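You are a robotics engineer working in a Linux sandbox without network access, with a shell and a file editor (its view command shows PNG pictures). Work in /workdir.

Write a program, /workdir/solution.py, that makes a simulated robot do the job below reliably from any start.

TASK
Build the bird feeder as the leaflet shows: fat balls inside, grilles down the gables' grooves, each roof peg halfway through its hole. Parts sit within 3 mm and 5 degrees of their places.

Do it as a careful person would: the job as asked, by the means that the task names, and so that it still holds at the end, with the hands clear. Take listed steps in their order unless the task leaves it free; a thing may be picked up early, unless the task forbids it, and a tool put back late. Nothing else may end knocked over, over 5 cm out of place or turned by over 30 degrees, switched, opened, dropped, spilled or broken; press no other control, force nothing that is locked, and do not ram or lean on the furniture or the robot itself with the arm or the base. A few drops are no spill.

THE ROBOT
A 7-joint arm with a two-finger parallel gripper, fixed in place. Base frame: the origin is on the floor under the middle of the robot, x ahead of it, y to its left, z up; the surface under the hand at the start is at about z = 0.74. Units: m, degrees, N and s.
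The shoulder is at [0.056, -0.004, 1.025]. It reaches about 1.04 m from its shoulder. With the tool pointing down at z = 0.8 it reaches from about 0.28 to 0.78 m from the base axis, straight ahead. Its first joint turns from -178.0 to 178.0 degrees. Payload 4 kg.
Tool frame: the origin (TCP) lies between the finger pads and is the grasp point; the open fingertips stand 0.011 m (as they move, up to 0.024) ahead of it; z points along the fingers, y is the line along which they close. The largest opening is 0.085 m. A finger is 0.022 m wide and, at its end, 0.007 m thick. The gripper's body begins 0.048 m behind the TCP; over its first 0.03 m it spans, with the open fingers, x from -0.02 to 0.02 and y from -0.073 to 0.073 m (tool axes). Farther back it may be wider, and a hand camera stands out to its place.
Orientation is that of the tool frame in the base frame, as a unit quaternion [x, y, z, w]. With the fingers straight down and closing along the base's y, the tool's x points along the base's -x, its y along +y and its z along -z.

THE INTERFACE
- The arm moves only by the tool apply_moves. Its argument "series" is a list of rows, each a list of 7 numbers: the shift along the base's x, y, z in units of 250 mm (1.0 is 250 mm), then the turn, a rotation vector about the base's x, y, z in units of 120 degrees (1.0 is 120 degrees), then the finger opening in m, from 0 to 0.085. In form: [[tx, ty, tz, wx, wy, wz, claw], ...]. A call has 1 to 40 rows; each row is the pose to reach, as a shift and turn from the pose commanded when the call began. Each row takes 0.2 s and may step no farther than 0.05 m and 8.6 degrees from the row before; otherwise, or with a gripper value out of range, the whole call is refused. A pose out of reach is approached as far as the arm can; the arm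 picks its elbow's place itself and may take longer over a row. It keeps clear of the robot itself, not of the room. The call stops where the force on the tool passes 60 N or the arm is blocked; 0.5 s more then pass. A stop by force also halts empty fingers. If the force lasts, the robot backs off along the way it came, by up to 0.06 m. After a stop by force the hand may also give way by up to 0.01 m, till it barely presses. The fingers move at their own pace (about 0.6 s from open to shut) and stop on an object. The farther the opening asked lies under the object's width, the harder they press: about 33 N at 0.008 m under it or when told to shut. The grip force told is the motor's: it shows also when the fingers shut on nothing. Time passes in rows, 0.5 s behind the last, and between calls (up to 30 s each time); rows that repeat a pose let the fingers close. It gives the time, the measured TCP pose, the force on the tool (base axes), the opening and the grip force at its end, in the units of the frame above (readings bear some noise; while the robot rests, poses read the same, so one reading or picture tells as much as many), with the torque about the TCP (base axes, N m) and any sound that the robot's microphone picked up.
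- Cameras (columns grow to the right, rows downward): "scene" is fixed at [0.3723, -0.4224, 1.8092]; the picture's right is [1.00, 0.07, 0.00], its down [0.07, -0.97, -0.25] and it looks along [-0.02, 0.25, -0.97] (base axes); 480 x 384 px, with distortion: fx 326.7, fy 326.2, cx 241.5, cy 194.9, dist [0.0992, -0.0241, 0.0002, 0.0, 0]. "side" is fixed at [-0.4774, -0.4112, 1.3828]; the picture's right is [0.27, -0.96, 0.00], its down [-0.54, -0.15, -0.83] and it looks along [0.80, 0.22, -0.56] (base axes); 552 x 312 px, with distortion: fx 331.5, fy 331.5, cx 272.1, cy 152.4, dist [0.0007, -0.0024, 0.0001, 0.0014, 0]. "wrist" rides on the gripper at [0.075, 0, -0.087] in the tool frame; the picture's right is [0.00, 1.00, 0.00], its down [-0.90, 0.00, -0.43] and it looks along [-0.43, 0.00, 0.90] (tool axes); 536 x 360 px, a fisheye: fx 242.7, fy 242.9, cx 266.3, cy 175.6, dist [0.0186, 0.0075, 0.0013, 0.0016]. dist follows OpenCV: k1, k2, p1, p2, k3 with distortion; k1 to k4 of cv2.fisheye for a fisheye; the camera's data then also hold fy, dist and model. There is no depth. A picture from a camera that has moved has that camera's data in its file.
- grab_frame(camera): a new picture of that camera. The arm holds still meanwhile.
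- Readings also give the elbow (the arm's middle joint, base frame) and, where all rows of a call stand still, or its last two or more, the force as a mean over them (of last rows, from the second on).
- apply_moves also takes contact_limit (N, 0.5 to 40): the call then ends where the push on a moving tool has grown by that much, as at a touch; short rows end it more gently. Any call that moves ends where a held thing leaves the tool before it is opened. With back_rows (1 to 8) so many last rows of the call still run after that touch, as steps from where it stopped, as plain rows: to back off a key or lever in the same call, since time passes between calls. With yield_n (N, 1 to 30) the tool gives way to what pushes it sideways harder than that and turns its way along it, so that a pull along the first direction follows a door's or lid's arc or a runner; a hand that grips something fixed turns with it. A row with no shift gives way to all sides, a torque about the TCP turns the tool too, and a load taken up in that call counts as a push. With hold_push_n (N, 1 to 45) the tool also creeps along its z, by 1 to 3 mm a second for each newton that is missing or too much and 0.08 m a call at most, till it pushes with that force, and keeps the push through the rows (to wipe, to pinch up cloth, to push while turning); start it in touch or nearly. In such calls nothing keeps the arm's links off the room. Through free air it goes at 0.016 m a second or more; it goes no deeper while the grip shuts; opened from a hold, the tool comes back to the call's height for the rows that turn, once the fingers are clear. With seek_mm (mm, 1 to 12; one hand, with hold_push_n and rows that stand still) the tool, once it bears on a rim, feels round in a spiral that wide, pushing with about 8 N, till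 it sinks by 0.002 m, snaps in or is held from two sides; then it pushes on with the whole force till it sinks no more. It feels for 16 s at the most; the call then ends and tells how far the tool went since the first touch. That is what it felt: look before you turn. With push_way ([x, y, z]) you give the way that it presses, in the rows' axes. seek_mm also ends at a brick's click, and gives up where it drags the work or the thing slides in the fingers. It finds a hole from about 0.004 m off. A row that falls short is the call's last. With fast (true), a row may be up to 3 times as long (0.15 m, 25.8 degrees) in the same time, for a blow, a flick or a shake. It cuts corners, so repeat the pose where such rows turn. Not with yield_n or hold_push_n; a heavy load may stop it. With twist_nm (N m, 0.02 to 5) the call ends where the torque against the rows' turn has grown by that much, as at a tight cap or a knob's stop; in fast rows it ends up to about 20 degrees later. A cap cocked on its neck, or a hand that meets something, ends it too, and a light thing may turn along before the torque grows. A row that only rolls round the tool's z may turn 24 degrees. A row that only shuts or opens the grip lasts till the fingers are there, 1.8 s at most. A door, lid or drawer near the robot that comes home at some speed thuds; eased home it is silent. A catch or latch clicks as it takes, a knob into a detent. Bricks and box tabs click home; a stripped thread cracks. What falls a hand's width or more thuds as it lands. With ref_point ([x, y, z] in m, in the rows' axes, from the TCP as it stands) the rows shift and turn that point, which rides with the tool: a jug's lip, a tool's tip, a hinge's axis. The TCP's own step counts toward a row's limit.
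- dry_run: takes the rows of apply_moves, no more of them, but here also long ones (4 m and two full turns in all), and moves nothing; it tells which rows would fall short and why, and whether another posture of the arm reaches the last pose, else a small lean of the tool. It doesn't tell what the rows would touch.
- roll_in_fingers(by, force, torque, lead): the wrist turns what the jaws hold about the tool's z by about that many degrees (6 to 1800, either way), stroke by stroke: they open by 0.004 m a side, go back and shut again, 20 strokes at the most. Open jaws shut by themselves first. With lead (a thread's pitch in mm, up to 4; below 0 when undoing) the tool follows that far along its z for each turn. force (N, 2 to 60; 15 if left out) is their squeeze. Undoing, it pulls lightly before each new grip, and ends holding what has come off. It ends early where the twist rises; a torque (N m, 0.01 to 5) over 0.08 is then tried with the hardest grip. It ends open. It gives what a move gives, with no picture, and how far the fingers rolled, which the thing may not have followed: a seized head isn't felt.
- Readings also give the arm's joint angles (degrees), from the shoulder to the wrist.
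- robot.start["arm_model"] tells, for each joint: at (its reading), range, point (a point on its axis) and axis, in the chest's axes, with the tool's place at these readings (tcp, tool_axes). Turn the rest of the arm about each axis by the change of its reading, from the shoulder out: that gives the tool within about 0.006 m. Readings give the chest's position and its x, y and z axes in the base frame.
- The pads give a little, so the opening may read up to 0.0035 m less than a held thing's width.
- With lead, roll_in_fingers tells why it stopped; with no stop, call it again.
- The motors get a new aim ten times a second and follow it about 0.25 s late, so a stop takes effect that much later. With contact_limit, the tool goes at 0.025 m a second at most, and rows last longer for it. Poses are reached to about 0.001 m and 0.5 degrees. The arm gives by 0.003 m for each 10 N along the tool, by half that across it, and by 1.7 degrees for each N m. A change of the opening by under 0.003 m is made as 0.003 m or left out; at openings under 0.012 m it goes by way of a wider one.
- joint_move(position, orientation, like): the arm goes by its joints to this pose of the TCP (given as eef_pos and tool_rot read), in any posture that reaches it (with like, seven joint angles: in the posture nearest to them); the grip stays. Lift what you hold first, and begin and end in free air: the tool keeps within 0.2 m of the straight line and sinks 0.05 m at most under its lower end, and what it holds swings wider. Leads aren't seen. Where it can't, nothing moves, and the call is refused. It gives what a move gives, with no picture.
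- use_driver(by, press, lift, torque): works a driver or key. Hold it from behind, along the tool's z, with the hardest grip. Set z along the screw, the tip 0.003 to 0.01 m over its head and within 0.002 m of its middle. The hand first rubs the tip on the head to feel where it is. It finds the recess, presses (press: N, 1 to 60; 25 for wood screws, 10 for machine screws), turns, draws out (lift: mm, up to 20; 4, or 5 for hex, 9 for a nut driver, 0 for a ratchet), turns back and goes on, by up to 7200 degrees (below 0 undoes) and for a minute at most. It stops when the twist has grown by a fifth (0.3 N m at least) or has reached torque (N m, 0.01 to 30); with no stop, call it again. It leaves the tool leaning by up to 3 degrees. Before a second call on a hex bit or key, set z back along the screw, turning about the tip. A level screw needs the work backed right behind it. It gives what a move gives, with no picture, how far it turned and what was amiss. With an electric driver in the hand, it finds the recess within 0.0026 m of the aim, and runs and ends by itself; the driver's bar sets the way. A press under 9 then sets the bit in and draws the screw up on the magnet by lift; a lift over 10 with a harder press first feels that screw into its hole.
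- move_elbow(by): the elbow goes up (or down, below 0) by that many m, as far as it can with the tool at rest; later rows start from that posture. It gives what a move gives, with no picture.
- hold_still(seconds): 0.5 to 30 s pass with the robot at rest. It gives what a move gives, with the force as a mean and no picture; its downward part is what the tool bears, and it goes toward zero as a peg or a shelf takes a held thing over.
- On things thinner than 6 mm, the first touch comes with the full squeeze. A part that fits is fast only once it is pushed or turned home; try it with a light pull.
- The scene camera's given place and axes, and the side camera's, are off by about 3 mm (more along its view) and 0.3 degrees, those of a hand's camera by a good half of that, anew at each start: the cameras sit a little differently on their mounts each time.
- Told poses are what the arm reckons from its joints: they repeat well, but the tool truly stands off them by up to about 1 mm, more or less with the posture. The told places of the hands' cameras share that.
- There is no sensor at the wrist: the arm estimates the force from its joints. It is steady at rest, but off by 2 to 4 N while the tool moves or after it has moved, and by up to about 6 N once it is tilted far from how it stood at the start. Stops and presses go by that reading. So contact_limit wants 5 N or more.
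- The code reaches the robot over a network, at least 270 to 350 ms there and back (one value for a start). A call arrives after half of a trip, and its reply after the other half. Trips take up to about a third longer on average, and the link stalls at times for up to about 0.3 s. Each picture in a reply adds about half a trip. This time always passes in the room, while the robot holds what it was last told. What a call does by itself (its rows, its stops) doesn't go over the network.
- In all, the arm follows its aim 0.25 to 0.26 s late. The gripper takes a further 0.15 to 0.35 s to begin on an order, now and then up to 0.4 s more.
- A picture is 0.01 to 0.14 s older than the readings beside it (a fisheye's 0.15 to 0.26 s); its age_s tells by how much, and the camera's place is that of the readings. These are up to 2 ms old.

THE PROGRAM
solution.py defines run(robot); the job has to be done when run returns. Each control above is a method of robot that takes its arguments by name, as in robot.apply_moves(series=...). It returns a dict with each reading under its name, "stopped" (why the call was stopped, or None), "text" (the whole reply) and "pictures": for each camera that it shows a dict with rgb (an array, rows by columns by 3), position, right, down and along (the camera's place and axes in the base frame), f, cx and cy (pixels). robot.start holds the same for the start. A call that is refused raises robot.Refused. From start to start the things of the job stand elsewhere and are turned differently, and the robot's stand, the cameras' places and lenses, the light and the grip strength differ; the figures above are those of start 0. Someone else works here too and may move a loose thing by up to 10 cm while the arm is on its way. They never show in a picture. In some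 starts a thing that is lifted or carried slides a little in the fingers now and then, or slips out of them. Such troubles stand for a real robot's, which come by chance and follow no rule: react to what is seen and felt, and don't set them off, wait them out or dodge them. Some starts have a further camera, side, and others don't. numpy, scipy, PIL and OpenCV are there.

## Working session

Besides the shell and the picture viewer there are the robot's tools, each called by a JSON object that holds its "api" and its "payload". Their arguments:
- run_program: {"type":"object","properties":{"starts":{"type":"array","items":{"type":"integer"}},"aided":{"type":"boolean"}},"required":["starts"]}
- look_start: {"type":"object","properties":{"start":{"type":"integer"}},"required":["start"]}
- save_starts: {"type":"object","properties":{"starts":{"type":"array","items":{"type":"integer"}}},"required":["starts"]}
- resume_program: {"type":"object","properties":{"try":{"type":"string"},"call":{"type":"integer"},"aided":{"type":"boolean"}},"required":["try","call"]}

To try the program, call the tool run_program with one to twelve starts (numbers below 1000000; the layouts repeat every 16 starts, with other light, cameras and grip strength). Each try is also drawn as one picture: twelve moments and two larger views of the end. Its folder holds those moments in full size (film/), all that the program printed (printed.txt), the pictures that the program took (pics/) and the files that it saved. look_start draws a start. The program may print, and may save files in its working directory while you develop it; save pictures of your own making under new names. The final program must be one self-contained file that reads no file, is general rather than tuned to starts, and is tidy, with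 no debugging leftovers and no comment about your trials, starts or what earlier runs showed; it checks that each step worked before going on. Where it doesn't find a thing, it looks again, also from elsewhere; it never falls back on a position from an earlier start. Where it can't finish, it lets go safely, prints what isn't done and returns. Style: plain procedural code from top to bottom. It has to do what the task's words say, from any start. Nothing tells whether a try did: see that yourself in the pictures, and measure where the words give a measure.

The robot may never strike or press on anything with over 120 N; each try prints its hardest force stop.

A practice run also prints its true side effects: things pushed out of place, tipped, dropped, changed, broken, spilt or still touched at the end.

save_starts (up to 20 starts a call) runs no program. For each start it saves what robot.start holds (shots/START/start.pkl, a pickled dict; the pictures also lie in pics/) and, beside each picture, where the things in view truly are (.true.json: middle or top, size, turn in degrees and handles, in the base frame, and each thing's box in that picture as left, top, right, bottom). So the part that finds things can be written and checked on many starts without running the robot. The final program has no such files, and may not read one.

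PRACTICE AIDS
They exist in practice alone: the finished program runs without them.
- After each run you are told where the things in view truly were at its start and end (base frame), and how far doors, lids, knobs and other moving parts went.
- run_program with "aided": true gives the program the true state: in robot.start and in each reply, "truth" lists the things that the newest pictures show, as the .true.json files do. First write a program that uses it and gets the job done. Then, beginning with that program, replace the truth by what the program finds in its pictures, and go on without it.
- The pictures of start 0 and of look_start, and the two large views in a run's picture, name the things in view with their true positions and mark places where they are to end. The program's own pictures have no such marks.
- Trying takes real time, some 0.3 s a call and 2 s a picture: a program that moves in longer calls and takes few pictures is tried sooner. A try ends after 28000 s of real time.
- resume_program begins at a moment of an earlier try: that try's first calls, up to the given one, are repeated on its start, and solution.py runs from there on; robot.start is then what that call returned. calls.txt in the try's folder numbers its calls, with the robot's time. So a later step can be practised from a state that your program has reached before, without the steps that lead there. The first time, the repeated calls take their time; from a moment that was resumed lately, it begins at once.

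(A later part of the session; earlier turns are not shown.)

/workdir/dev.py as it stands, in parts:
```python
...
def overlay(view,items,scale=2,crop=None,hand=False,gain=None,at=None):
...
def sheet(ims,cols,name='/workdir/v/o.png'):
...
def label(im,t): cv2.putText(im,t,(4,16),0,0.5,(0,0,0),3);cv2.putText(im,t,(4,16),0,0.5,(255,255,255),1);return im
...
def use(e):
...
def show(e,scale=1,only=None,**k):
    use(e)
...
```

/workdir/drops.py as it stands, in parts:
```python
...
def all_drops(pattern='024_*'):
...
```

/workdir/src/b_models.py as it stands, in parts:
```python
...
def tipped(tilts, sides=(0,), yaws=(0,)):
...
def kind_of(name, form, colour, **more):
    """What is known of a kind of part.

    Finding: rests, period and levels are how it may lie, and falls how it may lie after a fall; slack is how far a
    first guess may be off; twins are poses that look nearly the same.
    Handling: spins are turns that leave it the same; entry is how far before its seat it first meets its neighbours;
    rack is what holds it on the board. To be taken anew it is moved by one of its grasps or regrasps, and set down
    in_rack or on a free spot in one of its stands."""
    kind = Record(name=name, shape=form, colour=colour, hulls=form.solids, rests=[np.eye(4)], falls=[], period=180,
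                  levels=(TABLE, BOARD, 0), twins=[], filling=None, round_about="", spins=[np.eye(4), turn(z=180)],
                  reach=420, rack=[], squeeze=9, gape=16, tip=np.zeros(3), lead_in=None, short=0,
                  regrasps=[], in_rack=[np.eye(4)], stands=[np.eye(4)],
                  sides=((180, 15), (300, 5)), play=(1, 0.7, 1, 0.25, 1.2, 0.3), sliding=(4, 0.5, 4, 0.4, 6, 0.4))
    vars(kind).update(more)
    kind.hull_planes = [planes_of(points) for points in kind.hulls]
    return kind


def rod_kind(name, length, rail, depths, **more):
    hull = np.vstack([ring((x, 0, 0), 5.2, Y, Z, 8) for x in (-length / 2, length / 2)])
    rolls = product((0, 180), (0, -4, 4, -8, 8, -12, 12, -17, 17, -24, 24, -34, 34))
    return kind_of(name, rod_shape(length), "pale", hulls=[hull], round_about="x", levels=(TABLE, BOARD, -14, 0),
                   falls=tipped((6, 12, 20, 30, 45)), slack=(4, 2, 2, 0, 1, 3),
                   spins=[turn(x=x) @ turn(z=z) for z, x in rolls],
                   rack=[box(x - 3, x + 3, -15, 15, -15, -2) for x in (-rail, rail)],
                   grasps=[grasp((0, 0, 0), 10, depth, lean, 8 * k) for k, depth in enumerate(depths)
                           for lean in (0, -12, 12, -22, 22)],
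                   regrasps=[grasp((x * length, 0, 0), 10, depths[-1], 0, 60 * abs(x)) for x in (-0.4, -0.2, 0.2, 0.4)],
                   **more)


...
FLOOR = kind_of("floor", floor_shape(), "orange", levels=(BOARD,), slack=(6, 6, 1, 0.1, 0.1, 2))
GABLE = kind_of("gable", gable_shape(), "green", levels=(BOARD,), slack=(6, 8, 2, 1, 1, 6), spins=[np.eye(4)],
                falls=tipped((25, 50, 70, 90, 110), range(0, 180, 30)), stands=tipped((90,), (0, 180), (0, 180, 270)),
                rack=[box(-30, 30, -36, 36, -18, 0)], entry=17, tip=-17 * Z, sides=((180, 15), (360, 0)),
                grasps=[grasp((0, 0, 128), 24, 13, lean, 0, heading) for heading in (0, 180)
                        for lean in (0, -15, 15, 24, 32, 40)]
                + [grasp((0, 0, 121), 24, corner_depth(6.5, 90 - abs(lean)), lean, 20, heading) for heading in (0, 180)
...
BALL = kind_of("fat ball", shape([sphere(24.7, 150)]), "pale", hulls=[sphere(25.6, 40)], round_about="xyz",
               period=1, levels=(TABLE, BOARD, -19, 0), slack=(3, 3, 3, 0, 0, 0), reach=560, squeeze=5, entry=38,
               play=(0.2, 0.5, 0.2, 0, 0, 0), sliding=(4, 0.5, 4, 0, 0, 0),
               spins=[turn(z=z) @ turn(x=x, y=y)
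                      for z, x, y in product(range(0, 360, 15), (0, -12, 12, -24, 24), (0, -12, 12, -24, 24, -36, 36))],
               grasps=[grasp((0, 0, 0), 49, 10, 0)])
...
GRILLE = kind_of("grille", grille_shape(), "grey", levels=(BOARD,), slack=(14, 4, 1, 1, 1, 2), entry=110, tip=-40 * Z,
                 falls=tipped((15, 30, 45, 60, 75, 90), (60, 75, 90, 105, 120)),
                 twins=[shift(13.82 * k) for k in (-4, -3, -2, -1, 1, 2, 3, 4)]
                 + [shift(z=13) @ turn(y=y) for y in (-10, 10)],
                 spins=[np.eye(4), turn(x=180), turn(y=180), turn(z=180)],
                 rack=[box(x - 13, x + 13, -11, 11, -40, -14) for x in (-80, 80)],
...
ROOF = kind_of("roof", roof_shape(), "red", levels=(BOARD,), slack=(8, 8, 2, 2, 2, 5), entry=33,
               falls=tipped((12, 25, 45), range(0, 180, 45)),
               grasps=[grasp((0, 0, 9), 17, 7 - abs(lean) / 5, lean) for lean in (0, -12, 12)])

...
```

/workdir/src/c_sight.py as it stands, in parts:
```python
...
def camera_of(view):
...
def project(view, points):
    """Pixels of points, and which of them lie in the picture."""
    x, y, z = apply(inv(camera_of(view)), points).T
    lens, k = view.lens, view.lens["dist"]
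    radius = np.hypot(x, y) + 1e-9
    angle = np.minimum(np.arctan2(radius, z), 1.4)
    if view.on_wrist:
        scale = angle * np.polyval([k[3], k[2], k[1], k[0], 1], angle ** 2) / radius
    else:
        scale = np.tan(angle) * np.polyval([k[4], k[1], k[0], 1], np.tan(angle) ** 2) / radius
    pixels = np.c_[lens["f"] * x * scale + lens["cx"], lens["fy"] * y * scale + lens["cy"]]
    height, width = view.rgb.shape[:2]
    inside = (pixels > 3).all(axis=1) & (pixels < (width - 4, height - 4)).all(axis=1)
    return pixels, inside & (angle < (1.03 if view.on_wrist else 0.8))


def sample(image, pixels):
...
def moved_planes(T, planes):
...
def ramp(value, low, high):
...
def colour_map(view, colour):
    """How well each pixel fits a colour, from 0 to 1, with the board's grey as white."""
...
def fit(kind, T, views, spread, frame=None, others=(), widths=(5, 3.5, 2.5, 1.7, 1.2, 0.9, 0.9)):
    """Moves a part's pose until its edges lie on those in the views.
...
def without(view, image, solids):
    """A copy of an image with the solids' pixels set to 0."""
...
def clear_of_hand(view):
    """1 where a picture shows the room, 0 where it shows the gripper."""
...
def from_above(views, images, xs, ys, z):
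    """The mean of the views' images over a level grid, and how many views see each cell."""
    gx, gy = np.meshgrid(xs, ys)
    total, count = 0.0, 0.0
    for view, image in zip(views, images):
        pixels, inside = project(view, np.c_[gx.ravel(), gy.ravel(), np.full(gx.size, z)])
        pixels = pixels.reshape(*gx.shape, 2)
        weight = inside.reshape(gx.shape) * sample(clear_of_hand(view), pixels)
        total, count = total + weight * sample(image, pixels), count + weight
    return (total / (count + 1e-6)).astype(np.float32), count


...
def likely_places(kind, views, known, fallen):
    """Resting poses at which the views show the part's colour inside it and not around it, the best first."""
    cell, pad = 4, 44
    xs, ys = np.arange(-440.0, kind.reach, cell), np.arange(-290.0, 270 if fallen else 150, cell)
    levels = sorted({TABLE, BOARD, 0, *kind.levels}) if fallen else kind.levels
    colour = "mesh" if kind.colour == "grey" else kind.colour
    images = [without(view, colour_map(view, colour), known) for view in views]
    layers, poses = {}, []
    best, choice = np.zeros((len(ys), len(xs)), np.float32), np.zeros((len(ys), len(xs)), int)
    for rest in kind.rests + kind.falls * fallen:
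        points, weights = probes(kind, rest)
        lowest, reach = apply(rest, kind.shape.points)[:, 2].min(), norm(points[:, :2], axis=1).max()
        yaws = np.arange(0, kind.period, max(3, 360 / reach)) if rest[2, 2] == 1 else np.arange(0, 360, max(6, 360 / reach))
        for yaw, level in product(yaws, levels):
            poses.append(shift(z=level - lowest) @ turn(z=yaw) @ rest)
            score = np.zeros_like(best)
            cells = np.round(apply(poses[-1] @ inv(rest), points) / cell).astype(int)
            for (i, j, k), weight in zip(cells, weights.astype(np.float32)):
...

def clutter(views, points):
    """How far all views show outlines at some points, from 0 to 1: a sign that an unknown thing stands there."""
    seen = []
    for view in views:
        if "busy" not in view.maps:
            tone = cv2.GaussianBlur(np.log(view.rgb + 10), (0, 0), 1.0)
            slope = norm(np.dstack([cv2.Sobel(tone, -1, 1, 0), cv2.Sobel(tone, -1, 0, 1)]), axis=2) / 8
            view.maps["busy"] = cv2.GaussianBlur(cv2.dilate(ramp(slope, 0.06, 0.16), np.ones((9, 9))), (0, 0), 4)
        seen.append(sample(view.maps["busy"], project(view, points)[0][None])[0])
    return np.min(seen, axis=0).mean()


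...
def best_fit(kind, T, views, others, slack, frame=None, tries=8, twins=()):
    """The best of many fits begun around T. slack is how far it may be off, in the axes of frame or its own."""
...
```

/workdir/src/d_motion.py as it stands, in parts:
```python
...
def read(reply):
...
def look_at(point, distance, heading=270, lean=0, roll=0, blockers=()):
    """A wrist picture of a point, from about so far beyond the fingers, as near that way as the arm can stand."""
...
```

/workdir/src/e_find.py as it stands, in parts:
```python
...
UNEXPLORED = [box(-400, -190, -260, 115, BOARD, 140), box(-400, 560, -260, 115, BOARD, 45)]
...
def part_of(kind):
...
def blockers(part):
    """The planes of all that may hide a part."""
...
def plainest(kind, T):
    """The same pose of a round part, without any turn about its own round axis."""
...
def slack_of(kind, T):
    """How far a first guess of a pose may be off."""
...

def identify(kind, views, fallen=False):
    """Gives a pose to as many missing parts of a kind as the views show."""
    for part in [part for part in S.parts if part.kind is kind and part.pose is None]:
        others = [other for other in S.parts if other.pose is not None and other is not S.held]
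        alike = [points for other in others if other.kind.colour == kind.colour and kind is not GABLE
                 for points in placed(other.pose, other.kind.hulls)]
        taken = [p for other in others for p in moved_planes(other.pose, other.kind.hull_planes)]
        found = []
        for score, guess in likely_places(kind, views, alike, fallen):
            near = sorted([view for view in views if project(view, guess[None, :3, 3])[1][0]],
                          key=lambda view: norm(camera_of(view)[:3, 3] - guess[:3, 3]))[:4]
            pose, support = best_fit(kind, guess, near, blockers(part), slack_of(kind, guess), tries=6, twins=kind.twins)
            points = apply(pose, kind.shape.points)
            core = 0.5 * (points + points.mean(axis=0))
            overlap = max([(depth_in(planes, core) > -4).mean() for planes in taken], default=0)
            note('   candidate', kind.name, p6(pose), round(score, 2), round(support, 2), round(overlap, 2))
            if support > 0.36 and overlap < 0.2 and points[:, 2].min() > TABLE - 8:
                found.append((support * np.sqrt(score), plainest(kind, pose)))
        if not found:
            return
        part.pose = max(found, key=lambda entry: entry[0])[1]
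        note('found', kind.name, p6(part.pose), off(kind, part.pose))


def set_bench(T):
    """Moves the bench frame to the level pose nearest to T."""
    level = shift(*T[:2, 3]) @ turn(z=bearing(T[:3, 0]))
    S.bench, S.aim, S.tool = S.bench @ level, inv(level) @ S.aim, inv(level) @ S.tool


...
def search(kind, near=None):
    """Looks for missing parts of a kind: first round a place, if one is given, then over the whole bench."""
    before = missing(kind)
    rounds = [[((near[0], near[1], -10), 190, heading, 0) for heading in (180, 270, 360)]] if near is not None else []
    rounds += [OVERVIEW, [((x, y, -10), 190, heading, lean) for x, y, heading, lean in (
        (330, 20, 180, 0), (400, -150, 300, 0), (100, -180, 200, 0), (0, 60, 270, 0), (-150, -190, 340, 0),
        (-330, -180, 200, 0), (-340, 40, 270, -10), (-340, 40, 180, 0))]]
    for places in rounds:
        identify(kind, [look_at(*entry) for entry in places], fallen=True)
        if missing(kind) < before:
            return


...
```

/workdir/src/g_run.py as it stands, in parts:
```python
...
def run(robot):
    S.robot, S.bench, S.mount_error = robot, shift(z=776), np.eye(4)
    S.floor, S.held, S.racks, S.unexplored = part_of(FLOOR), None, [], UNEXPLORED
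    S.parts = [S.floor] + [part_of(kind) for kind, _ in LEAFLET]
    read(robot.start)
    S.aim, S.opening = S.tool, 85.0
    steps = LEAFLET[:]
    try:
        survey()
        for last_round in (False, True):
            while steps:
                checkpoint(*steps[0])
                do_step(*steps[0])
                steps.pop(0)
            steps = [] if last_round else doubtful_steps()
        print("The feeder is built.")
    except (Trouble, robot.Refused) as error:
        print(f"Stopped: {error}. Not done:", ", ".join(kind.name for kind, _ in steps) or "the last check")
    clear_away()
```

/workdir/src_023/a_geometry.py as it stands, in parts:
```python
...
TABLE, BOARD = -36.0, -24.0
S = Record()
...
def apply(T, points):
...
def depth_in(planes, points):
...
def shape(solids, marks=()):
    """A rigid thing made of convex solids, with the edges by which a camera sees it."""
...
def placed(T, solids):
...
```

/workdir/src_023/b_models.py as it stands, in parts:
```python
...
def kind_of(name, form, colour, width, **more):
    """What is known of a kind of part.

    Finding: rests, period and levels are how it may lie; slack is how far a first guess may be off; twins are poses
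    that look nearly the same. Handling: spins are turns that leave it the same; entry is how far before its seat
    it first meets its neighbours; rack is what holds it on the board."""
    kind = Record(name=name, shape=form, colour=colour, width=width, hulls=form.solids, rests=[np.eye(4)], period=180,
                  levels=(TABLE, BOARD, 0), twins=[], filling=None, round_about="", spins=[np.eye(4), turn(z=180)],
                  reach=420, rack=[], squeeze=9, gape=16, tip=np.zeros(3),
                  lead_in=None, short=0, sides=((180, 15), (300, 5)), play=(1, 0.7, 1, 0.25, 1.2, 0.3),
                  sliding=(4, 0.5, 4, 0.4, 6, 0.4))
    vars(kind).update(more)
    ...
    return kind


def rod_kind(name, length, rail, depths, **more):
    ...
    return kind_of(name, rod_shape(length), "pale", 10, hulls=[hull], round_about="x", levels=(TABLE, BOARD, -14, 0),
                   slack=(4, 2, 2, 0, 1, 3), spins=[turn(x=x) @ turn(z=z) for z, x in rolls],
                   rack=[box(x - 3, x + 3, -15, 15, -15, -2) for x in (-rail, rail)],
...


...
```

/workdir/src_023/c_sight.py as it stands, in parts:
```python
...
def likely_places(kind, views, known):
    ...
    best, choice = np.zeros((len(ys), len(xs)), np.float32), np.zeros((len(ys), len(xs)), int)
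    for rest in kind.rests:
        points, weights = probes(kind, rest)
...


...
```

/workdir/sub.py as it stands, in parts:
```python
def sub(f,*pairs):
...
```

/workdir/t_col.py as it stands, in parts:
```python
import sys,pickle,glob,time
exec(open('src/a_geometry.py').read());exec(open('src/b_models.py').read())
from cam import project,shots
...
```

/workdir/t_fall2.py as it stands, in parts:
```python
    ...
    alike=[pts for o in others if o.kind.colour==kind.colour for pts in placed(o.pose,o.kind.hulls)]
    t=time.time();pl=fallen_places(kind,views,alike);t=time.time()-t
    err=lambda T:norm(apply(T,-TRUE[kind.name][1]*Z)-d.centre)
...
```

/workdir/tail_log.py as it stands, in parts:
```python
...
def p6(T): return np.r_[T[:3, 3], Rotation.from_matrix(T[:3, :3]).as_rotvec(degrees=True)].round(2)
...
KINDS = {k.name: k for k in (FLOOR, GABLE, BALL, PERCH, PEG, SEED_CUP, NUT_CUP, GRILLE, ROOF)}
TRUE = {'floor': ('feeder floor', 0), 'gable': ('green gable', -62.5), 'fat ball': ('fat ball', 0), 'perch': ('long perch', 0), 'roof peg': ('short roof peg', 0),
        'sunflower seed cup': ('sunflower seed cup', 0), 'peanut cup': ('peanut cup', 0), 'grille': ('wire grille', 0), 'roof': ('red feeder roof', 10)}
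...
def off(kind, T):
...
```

View /workdir/v/o.png

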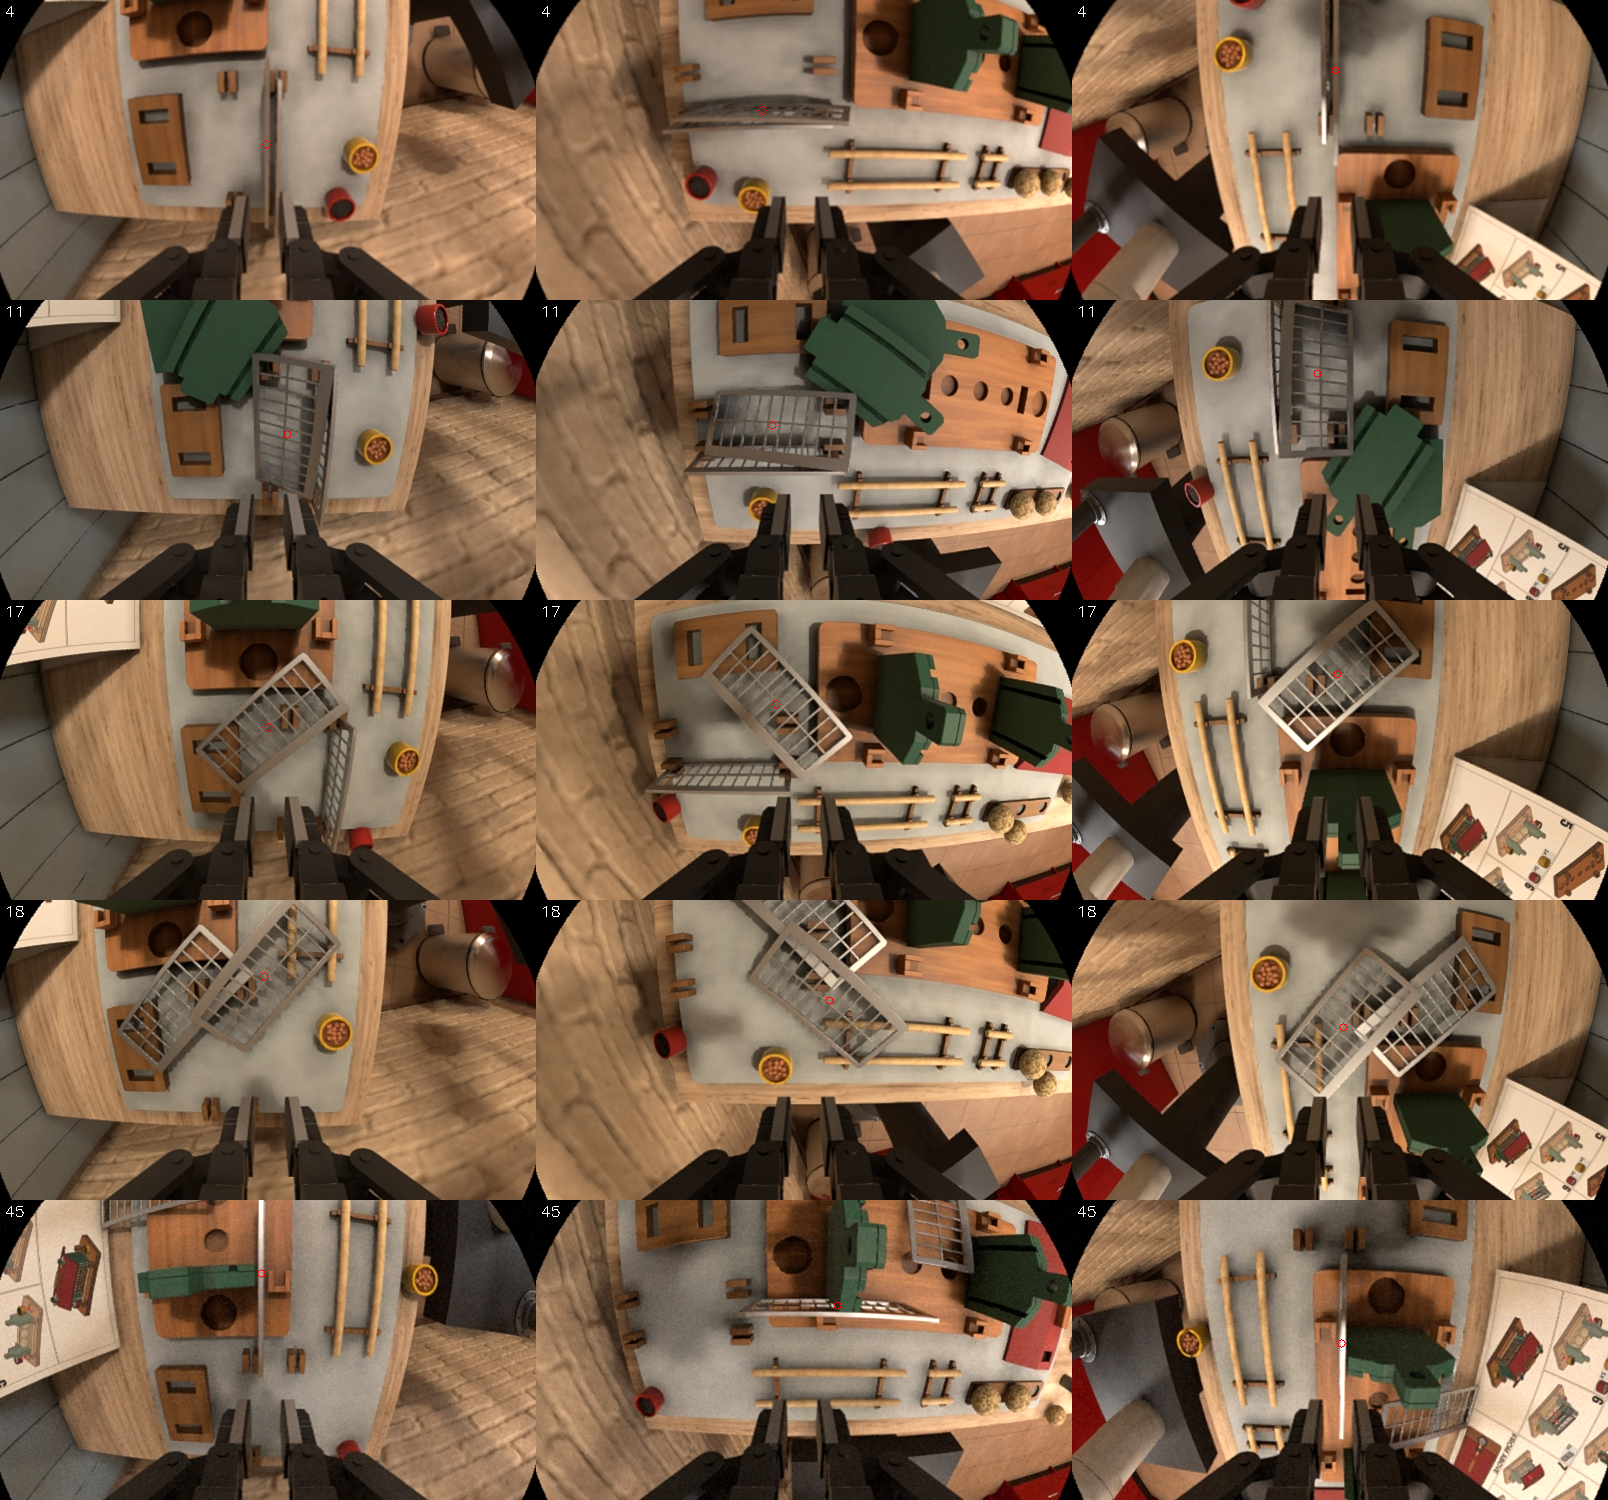

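```bash
cd /workdir && cat > fall_new.py <<'E'
def skin_of(kind, count=120):
    """Points spread evenly over a part's surface, each with its normal."""
    random, hulls = np.random.default_rng(0), [ConvexHull(points) for points in kind.shape.solids]
    corners = np.vstack([hull.points[hull.simplices] for hull in hulls])
    normals = np.vstack([hull.equations[:, :3] for hull in hulls])
    areas = norm(np.cross(corners[:, 1] - corners[:, 0], corners[:, 2] - corners[:, 0]), axis=1).cumsum()
    faces = np.searchsorted(areas, (np.arange(count) + 0.5) / count * areas[-1])
    points = np.einsum("nk,nki->ni", random.dirichlet((1, 1, 1), count), corners[faces])
    outside = np.max([depth_in(planes, points + normals[faces]) for planes in kind.shape.planes], axis=0) < 0
    return np.c_[points, normals[faces]][outside]

def line_field(view, blur):
    tone = cv2.GaussianBlur(np.log(view.rgb + 12), (0, 0), 0.5)
    gx, gy = cv2.Sobel(tone, -1, 1, 0) / 8, cv2.Sobel(tone, -1, 0, 1) / 8
    field = np.dstack([(gy * gy - gx * gx).sum(axis=2), -2 * (gx * gy).sum(axis=2)])
    field /= (gx * gx + gy * gy).sum(axis=2)[..., None] + SAT ** 2
    return cv2.GaussianBlur(field, (0, 0), blur)
SAT=0.05
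BARS = [(x, 0, z, 0, 0, 1, 1) for x in np.arange(-4.5, 5) * 13.82 for z in (-18, 0, 18)]
BARS += [(x, 0, z, 0, 0, 1, 1) for x in (-80, 80) for z in (-27, -9, 9, 27)]
BARS += [(x, 0, z, 1, 0, 0, 1.5) for x in np.linspace(-72, 72, 8) for z in (-36, 36)]
BARS += [(x, 0, z, 0, 0, 1, -1) for x in (-96, 96) for z in (-27, -9, 9, 27)]
BARS = np.array(BARS)

def pixels_of(view, points):
    pixels, inside = project(view, points.reshape(-1, 3))
    return pixels.reshape(*points.shape[:2], 2), inside.reshape(points.shape[:2])

def agreement(kind, skin, poses, views, images):
    R, total = poses[:, :3, :3].transpose(0, 2, 1), 0.0
    points, ways = skin[:, :3] @ R + poses[:, None, :3, 3], skin[:, 3:6] @ R
    for view, image in zip(views, images):
        sight = camera_of(view)[:3, 3] - points
        distance, (pixels, inside) = norm(sight, axis=2), pixels_of(view, points)
        seen = sample(image, pixels)
        if kind is GRILLE:
            u, v = np.moveaxis(pixels_of(view, points + ways)[0] - pixels, 2, 0)
            seen = (seen[..., 0] * (u * u - v * v) + seen[..., 1] * 2 * u * v) / (u * u + v * v + 1e-9) * skin[:, 6]
            weight = ramp(abs((sight * poses[:, None, :3, 1]).sum(axis=2)) / distance, 0, P.edge)
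        else:
            weight = np.maximum(0, (sight * ways).sum(axis=2)) * 300 ** 2 / distance ** 3
        total = total + (weight * inside * seen).mean(axis=1)
    return total / len(views)
P=Record(first=30000, keep=200, kids=16, rounds=16, blur=3.5, tau=0.4, edge=0.5, spread=60)
def fallen_places(kind, views, known, near):
    random, skin = np.random.default_rng(2), BARS if kind is GRILLE else skin_of(kind)
    images = [line_field(view, P.blur) if kind is GRILLE else colour_map(view, kind.colour) - P.tau for view in views]
    images = [(without(view, image, known).T * clear_of_hand(view).T).T.copy() for view, image in zip(views, images)]
    middle, corners = kind.shape.points.mean(axis=0), kind.shape.points[::1 + len(kind.shape.points) // 30]

    def scored(turns, centres):
        poses = np.tile(np.eye(4), (len(centres), 1, 1))
        poses[:, :3, :3] = turns.as_matrix()
        lowest = ((corners - middle) @ poses[:, 2, :3].T).min(axis=0)
        poses[:, :3, 3] = centres - poses[:, :3, :3] @ middle - np.outer(lowest, Z)
        return poses, agreement(kind, skin, poses, views, images) - 0.004 * abs(centres[:, 2] - centres[:, 2].clip(TABLE, 20))

    turns = Rotation.create_group("O")[random.integers(24, size=P.first)]
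    turns = Rotation.from_rotvec(np.outer(random.uniform(0, 6.3, P.first), Z)) * turns * Rotation.from_rotvec(random.normal(size=(P.first, 3)) * random.uniform(0, 0.5, (P.first, 1)))
    centres = np.c_[near[:2] + random.normal(size=(P.first, 2)) * P.spread, random.uniform(-30, 5, P.first)]
    poses, scores = scored(turns, centres)
    best = np.argsort(-scores)[:P.keep]
    for step in np.geomspace(1, 0.1, P.rounds):
        parents = np.repeat(best, P.kids)
        changes = step * random.normal(size=(len(parents), 6)) * (np.arange(len(parents)) % P.kids > 0)[:, None]
        changes *= random.uniform(size=changes.shape) < 0.6
        turns, centres = turns[parents] * Rotation.from_rotvec(0.35 * changes[:, 3:]), centres[parents] + 16 * changes[:, :3]
        poses, scores = scored(turns, centres)
        best = np.arange(len(best)) * P.kids + scores.reshape(-1, P.kids).argmax(axis=1)
    places = []
    for k in best[np.argsort(-scores[best])]:
        points = apply(poses[k], corners)
        if scores[k] > 0 and all(norm(points[:, None] - apply(T, corners), axis=2).min(axis=1).max() > 14 for _, T in places):
            places.append((scores[k], poses[k]))
    return places[:6]
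E
sed -i 's/fallen_places(kind,views,alike)/fallen_places(kind,views,alike,d.near)/' t_fall2.py
(OMP_NUM_THREADS=1 python t_fall2.py grille > /tmp/a.txt 2>&1 &) ; OMP_NUM_THREADS=1 python t_fall2.py roof,"peanut cup","roof peg" > /tmp/b.txt 2>&1; sleep 5; cat /tmp/a.txt /tmp/b.txt
python - <<'E'
from drops import *
for k,d in enumerate(all_drops()):
    if d.centre is not None: print(k,d.kind[:6],(d.centre-d.near)[:2].round(),end=' | ')
E
```

```text
4 grille 5.2s 0.223 e152>155 s0.55| 0.219 e140>152 s0.58| 0.215 e140>149 s0.41| 0.211 e135>160 s0.36| 0.208 e134>160 s0.44| 0.207 e135>159 s0.38|
11 grille 5.0s 0.262 e11>7 s0.40| 0.246 e12>7 s0.41| 0.242 e19>14 s0.54| 0.235 e19>8 s0.41| 0.228 e165>169 s0.31| 0.221 e23>90 s0.33|
17 grille 4.9s 0.344 e5>1 s0.63| 0.336 e6>2 s0.63| 0.334 e3>2 s0.63| 0.333 e4>2 s0.63| 0.332 e5>1 s0.63| 0.313 e3>2 s0.63|
18 grille 4.9s 0.273 e104>103 s0.70| 0.268 e107>111 s0.39| 0.268 e100>103 s0.65| 0.236 e93>103 s0.64| 0.234 e7>9 s0.47| 0.231 e92>62 s0.36|
34 grille 5.6s 0.336 e6>38 s0.36| 0.318 e3>6 s0.42| 0.313 e5>1 s0.71| 0.294 e6>1 s0.71| 0.288 e43>53 s0.32| 0.277 e11>1 s0.71|
35 grille 4.9s 0.285 e6>1 s0.67| 0.281 e5>1 s0.65| 0.275 e1>1 s0.65| 0.272 e28>1 s0.66| 0.270 e1>1 s0.66| 0.270 e15>1 s0.65|
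44 grille 4.4s 0.300 e6>1 s0.66| 0.286 e13>1 s0.66| 0.270 e17>1 s0.66| 0.268 e19>3 s0.62| 0.264 e13>1 s0.66| 0.260 e14>1 s0.65|
45 grille 5.4s 0.213 e63>55 s0.59| 0.212 e52>55 s0.33| 0.211 e101>149 s0.29| 0.209 e63>56 s0.55| 0.207 e52>52 s0.53| 0.207 e43>39 s0.40|
3 roof 6.3s 52.208 e115>117 s0.12| 32.112 e147>162 s0.15| 18.583 e114>125 s0.12| 17.638 e111>127 s0.14| 14.578 e130>122 s0.09| 13.159 e115>117 s0.07|
5 roof 6.4s 42.504 e118>115 s0.08| 28.647 e111>106 s0.13| 20.657 e114>111 s0.09| 19.758 e105>120 s0.29| 17.307 e108>117 s0.09| 15.354 e117>125 s0.13|
6 peanut cup 5.9s 0.151 e15>6 s0.68| 0.150 e11>6 s0.67| 0.148 e11>6 s0.67| 0.147 e10>6 s0.68| 0.147 e11>6 s0.68| 0.147 e12>6 s0.68|
8 roof peg 6.0s 0.208 e2>5 s0.69| 0.206 e3>4 s0.68| 0.198 e4>5 s0.69| 0.194 e8>5 s0.69| 0.185 e12>5 s0.68| 0.133 e5>4 s0.68|
13 roof 6.1s 15.910 e144>148 s0.07| 15.796 e134>135 s0.12| 15.167 e145>146 s0.16| 12.793 e130>127 s0.15| 11.691 e134>138 s0.09| 9.501 e135>133 s0.09|
16 roof 6.1s 55.536 e135>139 s0.14| 21.375 e134>140 s0.11| 19.554 e146>145 s0.08| 13.002 e135>137 s0.06| 12.904 e144>141 s0.10| 12.759 e134>135 s0.13|
19 roof 7.1s 53.895 e139>139 s0.13| 16.453 e117>113 s0.07| 11.461 e139>147 s0.09| 10.611 e116>113 s0.15| 8.541 e96>100 s0.07| 8.199 e135>124 s0.08|
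20 peanut cup 6.2s 0.203 e17>4 s0.62| 0.201 e10>3 s0.62| 0.200 e13>3 s0.62| 0.198 e8>4 s0.63| 0.196 e20>3 s0.62| 0.195 e11>4 s0.62|
25 roof 6.0s 21.086 e122>119 s0.08| 11.735 e132>133 s0.11| 11.064 e139>139 s0.15| 10.107 e129>127 s0.06| 9.118 e116>119 s0.10| 6.779 e128>108 s0.10|
29 roof 5.9s 58.388 e142>146 s0.16| 13.909 e120>120 s0.14| 13.496 e131>126 s0.10| 11.627 e128>121 s0.09| 9.931 e128>123 s0.11| 8.997 e143>151 s0.09|
33 roof 6.6s 25.877 e114>110 s0.20| 24.395 e116>125 s0.12| 18.214 e126>130 s0.06| 16.052 e118>110 s0.06| 13.828 e125>134 s0.12| 11.959 e109>106 s0.11|
36 roof 6.2s 162.347 e76>71 s0.08| 91.111 e80>81 s0.13| 64.139 e96>91 s0.12| 54.918 e98>94 s0.09| 52.257 e78>79 s0.23| 51.432 e82>79 s0.10|
37 peanut cup 5.3s 0.046 e128>129 s0.18| 0.042 e121>131 s0.20| 0.041 e134>136 s0.06| 0.039 e134>132 s0.03| 0.037 e134>140 s0.03| 0.037 e131>132 s0.01|
39 roof peg 6.2s 0.196 e120>117 s0.55| 0.191 e118>119 s0.61| 0.191 e122>119 s0.62| 0.183 e115>119 s0.58| 0.180 e120>119 s0.61| 0.175 e136>138 s0.53|
43 roof 6.2s 83.776 e137>145 s0.07| 41.613 e139>139 s0.10| 34.535 e145>142 s0.14| 27.015 e142>152 s0.06| 26.562 e156>159 s0.16| 25.230 e132>134 s0.12|
46 roof 6.1s 44.590 e158>159 s0.12| 17.120 e134>135 s0.10| 12.841 e152>136 s0.14| 11.864 e142>144 s0.09| 11.844 e135>139 s0.11| 11.051 e145>146 s0.14|
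47 peanut cup 5.5s
48 roof peg 5.2s 0.079 e5>4 s0.61| 0.078 e0>2 s0.64| 0.074 e3>2 s0.64| 0.068 e12>3 s0.60| 0.066 e8>2 s0.64| 0.064 e14>5 s0.62|
51 roof 6.1s 44.175 e118>122 s0.08| 24.144 e161>164 s0.03| 17.677 e130>132 s0.10| 11.440 e123>126 s0.11| 11.006 e136>140 s0.08| 9.360 e120>132 s0.18|
0 gable [ 1. -0.] | 1 gable [ 0. -0.] | 2 perch [ 2. -0.] | 3 roof [ 4. -4.] | 4 grille [-37.  -2.] | 5 roof [ 11. -13.] | 6 peanut [-20. -69.] | 7 perch [-10.  75.] | 8 roof p [-3.  2.] | 9 gable [74. -4.] | 10 gable [-18. -37.] | 11 grille [-32. -22.] | 12 perch [2. 5.] | 13 roof [2. 9.] | 14 gable [ -7. -26.] | 15 gable [ 23. 126.] | 16 roof [-0.  2.] | 17 grille [-29.  -1.] | 18 grille [28.  4.] | 19 roof [ 43. -35.] | 20 peanut [ 0. 30.] | 21 perch [-27.  66.] | 22 gable [ 84. -30.] | 23 gable [ 5. -0.] | 24 perch [-1. 22.] | 25 roof [-1.  0.] | 26 gable [ 8. -2.] | 27 gable [6. 6.] | 28 perch [3. 4.] | 29 roof [ -3. -11.] | 30 gable [-3.  0.] | 31 gable [-0.  2.] | 32 perch [-1. -0.] | 33 roof [-18. -22.] | 34 grille [-48.  10.] | 35 grille [33. 29.] | 36 roof [ 0. 46.] | 37 peanut [33. 21.] | 38 perch [-1.  1.] | 39 roof p [44. 42.] | 40 gable [-9.  3.] | 41 gable [  0. -13.] | 42 perch [ 3. -5.] | 43 roof [9. 0.] | 44 grille [78. 95.] | 45 grille [34.  4.] | 46 roof [-1.  4.] | 47 peanut [-150.  -55.] | 48 roof p [ 28. -40.] | 49 gable [-98. -35.] | 50 perch [ -2. -38.] | 51 roof [-11.  14.] | 
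```

```bash
cd /workdir && cat > /tmp/e1.py <<'E'
from sub import sub
import re
sub('b_models.py',
'''    Finding: rests, period and levels are how it may lie, and falls how it may lie after a fall; slack is how far a
    first guess may be off; twins are poses that look nearly the same.
''','''    Finding: rests, period and levels are how it may lie; slack is how far a first guess may be off; twins are poses
    that look nearly the same.
''',
'rests=[np.eye(4)], falls=[], period=180,','rests=[np.eye(4)], period=180,',
'''                   falls=tipped((6, 12, 20, 30, 45)), slack=(4, 2, 2, 0, 1, 3),
                   spins=''','''                   slack=(4, 2, 2, 0, 1, 3), spins=''',
'''falls=tipped((25, 50, 70, 90, 110), range(0, 180, 30)), stands=''','stands=',
'''                 falls=tipped((15, 30, 45, 60, 75, 90), (60, 75, 90, 105, 120)),
''','',
'''               falls=tipped((12, 25, 45), range(0, 180, 45)),
''','')
sub('c_sight.py',
'for rest in kind.rests + kind.falls * fallen:','for rest in kind.rests:',
'''def clutter(views, points):''','''GRILLE_LINES = np.array([(x, 0, z, *Z) for x in np.arange(-4.5, 5) * 13.82 for z in (-18, 0, 18)]
                        + [(x, 0, z, *Z * (1 if abs(x) < 84 else -1)) for x in (-96, -80, 80, 96) for z in (-27, -9, 9, 27)]
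                        + [(x, 0, z, *X * 1.5) for x in np.linspace(-72, 72, 8) for z in (-36, 36)])


def skin_of(kind, count=120):
    """Points spread evenly over a part's surface, each with its normal."""
    hulls = [ConvexHull(points) for points in kind.shape.solids]
    corners = np.vstack([hull.points[hull.simplices] for hull in hulls])
    normals = np.vstack([hull.equations[:, :3] for hull in hulls])
    areas = norm(np.cross(corners[:, 1] - corners[:, 0], corners[:, 2] - corners[:, 0]), axis=1).cumsum()
    faces = np.searchsorted(areas, (np.arange(count) + 0.5) / count * areas[-1])
    points = np.einsum("nk,nki->ni", np.random.default_rng(0).dirichlet((1, 1, 1), count), corners[faces])
    outside = np.max([depth_in(planes, points + normals[faces]) for planes in kind.shape.planes], axis=0) < 0
    return np.c_[points, normals[faces]][outside]


def line_field(view):
    """For each pixel, how the lines near it run, as a vector at twice their angle."""
    tone = cv2.GaussianBlur(np.log(view.rgb + 12), (0, 0), 0.5)
    gx, gy = cv2.Sobel(tone, -1, 1, 0) / 8, cv2.Sobel(tone, -1, 0, 1) / 8
    field = np.dstack([(gy * gy - gx * gx).sum(axis=2), -2 * (gx * gy).sum(axis=2)])
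    return cv2.GaussianBlur(field / ((gx * gx + gy * gy).sum(axis=2)[..., None] + 0.05 ** 2), (0, 0), 3.5)


def agreement(kind, skin, poses, views, images):
    """For many poses at once: how well a part's outline covers its colour, or a grille's bars lie along lines."""
    R, total = poses[:, :3, :3].transpose(0, 2, 1), 0.0
    points, ways = skin[:, :3] @ R + poses[:, None, :3, 3], skin[:, 3:] @ R
    for view, image in zip(views, images):
        sight, (pixels, inside) = camera_of(view)[:3, 3] - points, project(view, points)
        distance, seen = norm(sight, axis=2), sample(image, pixels)
        if kind is GRILLE:
            u, v = np.moveaxis(project(view, points + ways)[0] - pixels, 2, 0)
            seen = (seen[..., 0] * (u * u - v * v) + seen[..., 1] * 2 * u * v) / (u * u + v * v + 1e-9)
            weight = ramp(abs((sight * R[:, None, 1]).sum(axis=2)) / distance, 0, 0.5) * skin[:, 3:].sum(axis=1)
        else:
            weight = np.maximum(0, (sight * ways).sum(axis=2)) / distance * (300 / np.maximum(distance, 230)) ** 2
        total = total + (weight * inside * seen).mean(axis=1)
    return total / len(views)


def fallen_places(kind, views, known, near):
    """Poses in any attitude round a place that agree with the views, the best first: the fittest of many are bred."""
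    random, count = np.random.default_rng(S.searches), 30000
    skin, corners = GRILLE_LINES if kind is GRILLE else skin_of(kind), kind.shape.points[::1 + len(kind.shape.points) // 30]
    images = [line_field(view) if kind is GRILLE else colour_map(view, kind.colour) - 0.4 for view in views]
    images = [(without(view, image, known).T * clear_of_hand(view).T).T.copy() for view, image in zip(views, images)]
    turns = (Rotation.from_rotvec(np.outer(random.uniform(0, 2 * np.pi, count), Z))
             * Rotation.create_group("O")[random.integers(24, size=count)]
             * Rotation.from_rotvec(random.normal(size=(count, 3)) * random.uniform(0, 0.5, (count, 1))))
    feet = np.c_[near[:2] + 65 * random.normal(size=(count, 2)), random.uniform(-30, 5, count)]
    for step in np.geomspace(1, 0.09, 17):
        poses = np.tile(np.eye(4), (len(feet), 1, 1))
        poses[:, :3, :3] = turns.as_matrix()
        poses[:, :3, 3] = feet - poses[:, :3, :3] @ corners.mean(axis=0) * (1, 1, 0)
        poses[:, 2, 3] = feet[:, 2].clip(TABLE, 60) - (corners @ poses[:, 2, :3].T).min(axis=0)
        scores = agreement(kind, skin, poses, views, images)
        best = np.argsort(-scores)[:200] if step == 1 else np.arange(0, len(scores), 16) + scores.reshape(-1, 16).argmax(axis=1)
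        parents = np.repeat(best, 16)
        changes = step * random.normal(size=(len(parents), 6)) * (random.uniform(size=(len(parents), 6)) < 0.6)
        changes[::16] = 0
        turns, feet = turns[parents] * Rotation.from_rotvec(0.35 * changes[:, 3:]), feet[parents] + 16 * changes[:, :3]
    places = []
    for k in best[np.argsort(-scores[best])]:
        points = apply(poses[k], corners)
        if scores[k] > 0 and all(norm(points[:, None] - apply(T, corners), axis=2).min(axis=1).max() > 20 for _, T in places):
            places.append((scores[k], poses[k]))
    return places[:7]


def clutter(views, points):''',
'''    x, y, z = apply(inv(camera_of(view)), points).T
''','''    x, y, z = np.moveaxis(apply(inv(camera_of(view)), points), -1, 0)
''',
'''    pixels = np.c_[lens["f"] * x * scale + lens["cx"], lens["fy"] * y * scale + lens["cy"]]
''','''    pixels = np.stack([lens["f"] * x * scale + lens["cx"], lens["fy"] * y * scale + lens["cy"]], axis=-1)
''',
'''(pixels > 3).all(axis=1) & (pixels < (width - 4, height - 4)).all(axis=1)''','''((pixels > 3) & (pixels < (width - 4, height - 4))).all(axis=-1)''',
'''        pixels, inside = project(view, np.c_[gx.ravel(), gy.ravel(), np.full(gx.size, z)])
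        pixels = pixels.reshape(*gx.shape, 2)
        weight = inside.reshape(gx.shape) * sample''','''        pixels, inside = project(view, np.dstack([gx, gy, np.full(gx.shape, z)]))
        weight = inside * sample''')
s=open('src/e_find.py').read()
a=s.index('def identify(');b=s.index('def set_bench')
s=s[:a]+'''def guesses_for(kind, views, others, near):
    """First guesses of where a part lies, each with how its score compares to the best one's."""
    alike = [points for other in others if other.kind.colour == kind.colour for points in placed(other.pose, other.kind.hulls)]
    lists = [likely_places(kind, views, [] if kind is GABLE else alike, S.searches > 0)]
    if near is not None and kind is not BALL:
        lists.append(fallen_places(kind, views, alike, near))
    return [(score / places[0][0], T) for places in lists for score, T in places]


def identify(kind, views, near=None):
    """Gives a pose to as many missing parts of a kind as the views show. Round near, one may lie in any attitude."""
    for part in [part for part in S.parts if part.kind is kind and part.pose is None]:
        others = [other for other in S.parts if other.pose is not None and other is not S.held]
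        taken = [p for other in others for p in moved_planes(other.pose, other.kind.hull_planes)]
        found = []
        for score, guess in guesses_for(kind, views, others, near):
            close = sorted([view for view in views if project(view, guess[:3, 3])[1]],
                           key=lambda view: norm(camera_of(view)[:3, 3] - guess[:3, 3]))[:4]
            pose, support = best_fit(kind, guess, close, blockers(part), slack_of(kind, guess), tries=6, twins=kind.twins)
            points = apply(pose, kind.shape.points)
            core = 0.5 * (points + points.mean(axis=0))
            overlap = max([(depth_in(planes, core) > -4).mean() for planes in taken], default=0)
            note('   candidate', kind.name, p6(pose), round(score, 2), round(support, 2), round(overlap, 2))
            if support > 0.36 and overlap < 0.2 and points[:, 2].min() > TABLE - 8:
                found.append((support * np.sqrt(score), plainest(kind, pose)))
        if not found:
            return
        part.pose = max(found, key=lambda entry: entry[0])[1]
        note('found', kind.name, p6(part.pose), off(kind, part.pose))


'''+s[b:]
open('src/e_find.py','w').write(s)
sub('e_find.py','''        identify(kind, [look_at(*entry) for entry in places], fallen=True)
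''','''        S.searches += 1
        identify(kind, [look_at(*entry) for entry in places], near)
''')
sub('g_run.py','S.floor, S.held, S.racks, S.unexplored = part_of(FLOOR), None, [], UNEXPLORED','S.floor, S.held, S.racks, S.unexplored, S.searches = part_of(FLOOR), None, [], UNEXPLORED, 0')
E
python /tmp/e1.py; cat t_fall.py
cat > t_fall3.py <<'E'
from drops import *
def note(*a):
    if len(sys.argv)>2: print(*a)
D=[(k,d) for k,d in enumerate(all_drops()) if (d.kind in sys.argv[1].split(',') or str(k) in sys.argv[1].split(',')) and d.centre is not None and len(d.E)>=3]
ims=[]
for k,d in D:
    use(d.E[2]);S.searches=1;kind=KINDS[d.kind];views=[e['view'] for e in d.E[:3]]
    lost=[p for p in S.parts if p.kind is kind and p.pose is None]
    t=time.time();identify(kind,views,d.near);t=time.time()-t
    err=lambda T:norm(apply(T,-TRUE[kind.name][1]*Z)-d.centre)
    print(k,d.kind,f'{t:.0f}s',[None if p.pose is None else (round(err(p.pose)),round(fit(kind,p.pose,views,[1]*6,None,blockers(p))[1],2)) for p in lost],flush=True)
    ims.append(label(cv2.resize(overlay(views[1],[(kind,p.pose) for p in lost if p.pose is not None],1,crop=(264,240),at=d.centre),(264,240)),str(k)))
sheet(ims,6,'v/'+sys.argv[1][:3]+'.png')
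E
(OMP_NUM_THREADS=1 python t_fall3.py grille,gable > /tmp/a.txt 2>&1 &) ; OMP_NUM_THREADS=1 python t_fall3.py roof,"peanut cup","roof peg",perch > /tmp/b.txt 2>&1; sleep 100; cat /tmp/a.txt /tmp/b.txt | sed 's/np.float64//g'
```

```text
from dev import *
def trial(run,calls,kind,name):
    E=[e for e in load(run) if e['call'] in calls];C=load(run,'check.pkl')
    use(C[0]);slots=[p.pose for p in S.parts]
    use(E[-1])
    for p,P in zip(S.parts,slots):
        if p.kind.rack: p.slot=settled(p.kind,P)
    part=next((p for p in S.parts if p.kind is kind and p.pose is None),None) or [p for p in S.parts if p.kind is kind and p.seat is None][name]
    part.pose=None;t=time.time()
    identify(kind,[e['view'] for e in E],True);print('time',round(time.time()-t,1))
    return part,E
if __name__=='__main__':
    ims=[]
    for run,calls,kind,k in (('022_start327',(380,382,384),GRILLE,0),('023_start412',(44,46,48),GABLE,0),('023_start407',(392,394),GRILLE,1)):
        part,E=trial(run,calls,kind,k)
        for e in E[:2]: ims.append(overlay(e['view'],[(kind,part.pose,blockers(part))] if part.pose is not None else [],1))
    sheet(ims,2)
   candidate gable [-151.92   23.93   17.18    0.15   -0.06   -0.22] 1.0 0.56 0.0
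   candidate gable [-297.02   54.84   14.      0.36    1.32   80.36] 0.79 0.15 0.5
   candidate gable [-317.15   62.05   24.08   -5.45   -6.67   87.52] 0.79 0.27 0.16
   candidate gable [-378.5    64.51  -18.38   -0.59   -1.53   87.87] 0.76 0.31 0.0
   candidate gable [-151.71   11.61   22.54   -1.01    3.77 -177.49] 0.73 0.18 0.0
   candidate gable [-339.39   53.33  -20.04   -0.23    2.99   77.1 ] 0.7 0.28 0.0
   candidate gable [-331.54   25.35  -20.1    -0.54   -0.85   84.42] 0.67 0.17 0.12
   candidate gable [-207.44   17.16    6.23  -10.55   62.81   -2.27] 1.0 0.09 0.0
   candidate gable [-137.59  -27.6    24.53  -40.03  -35.69  -62.67] 1.0 0.12 0.0
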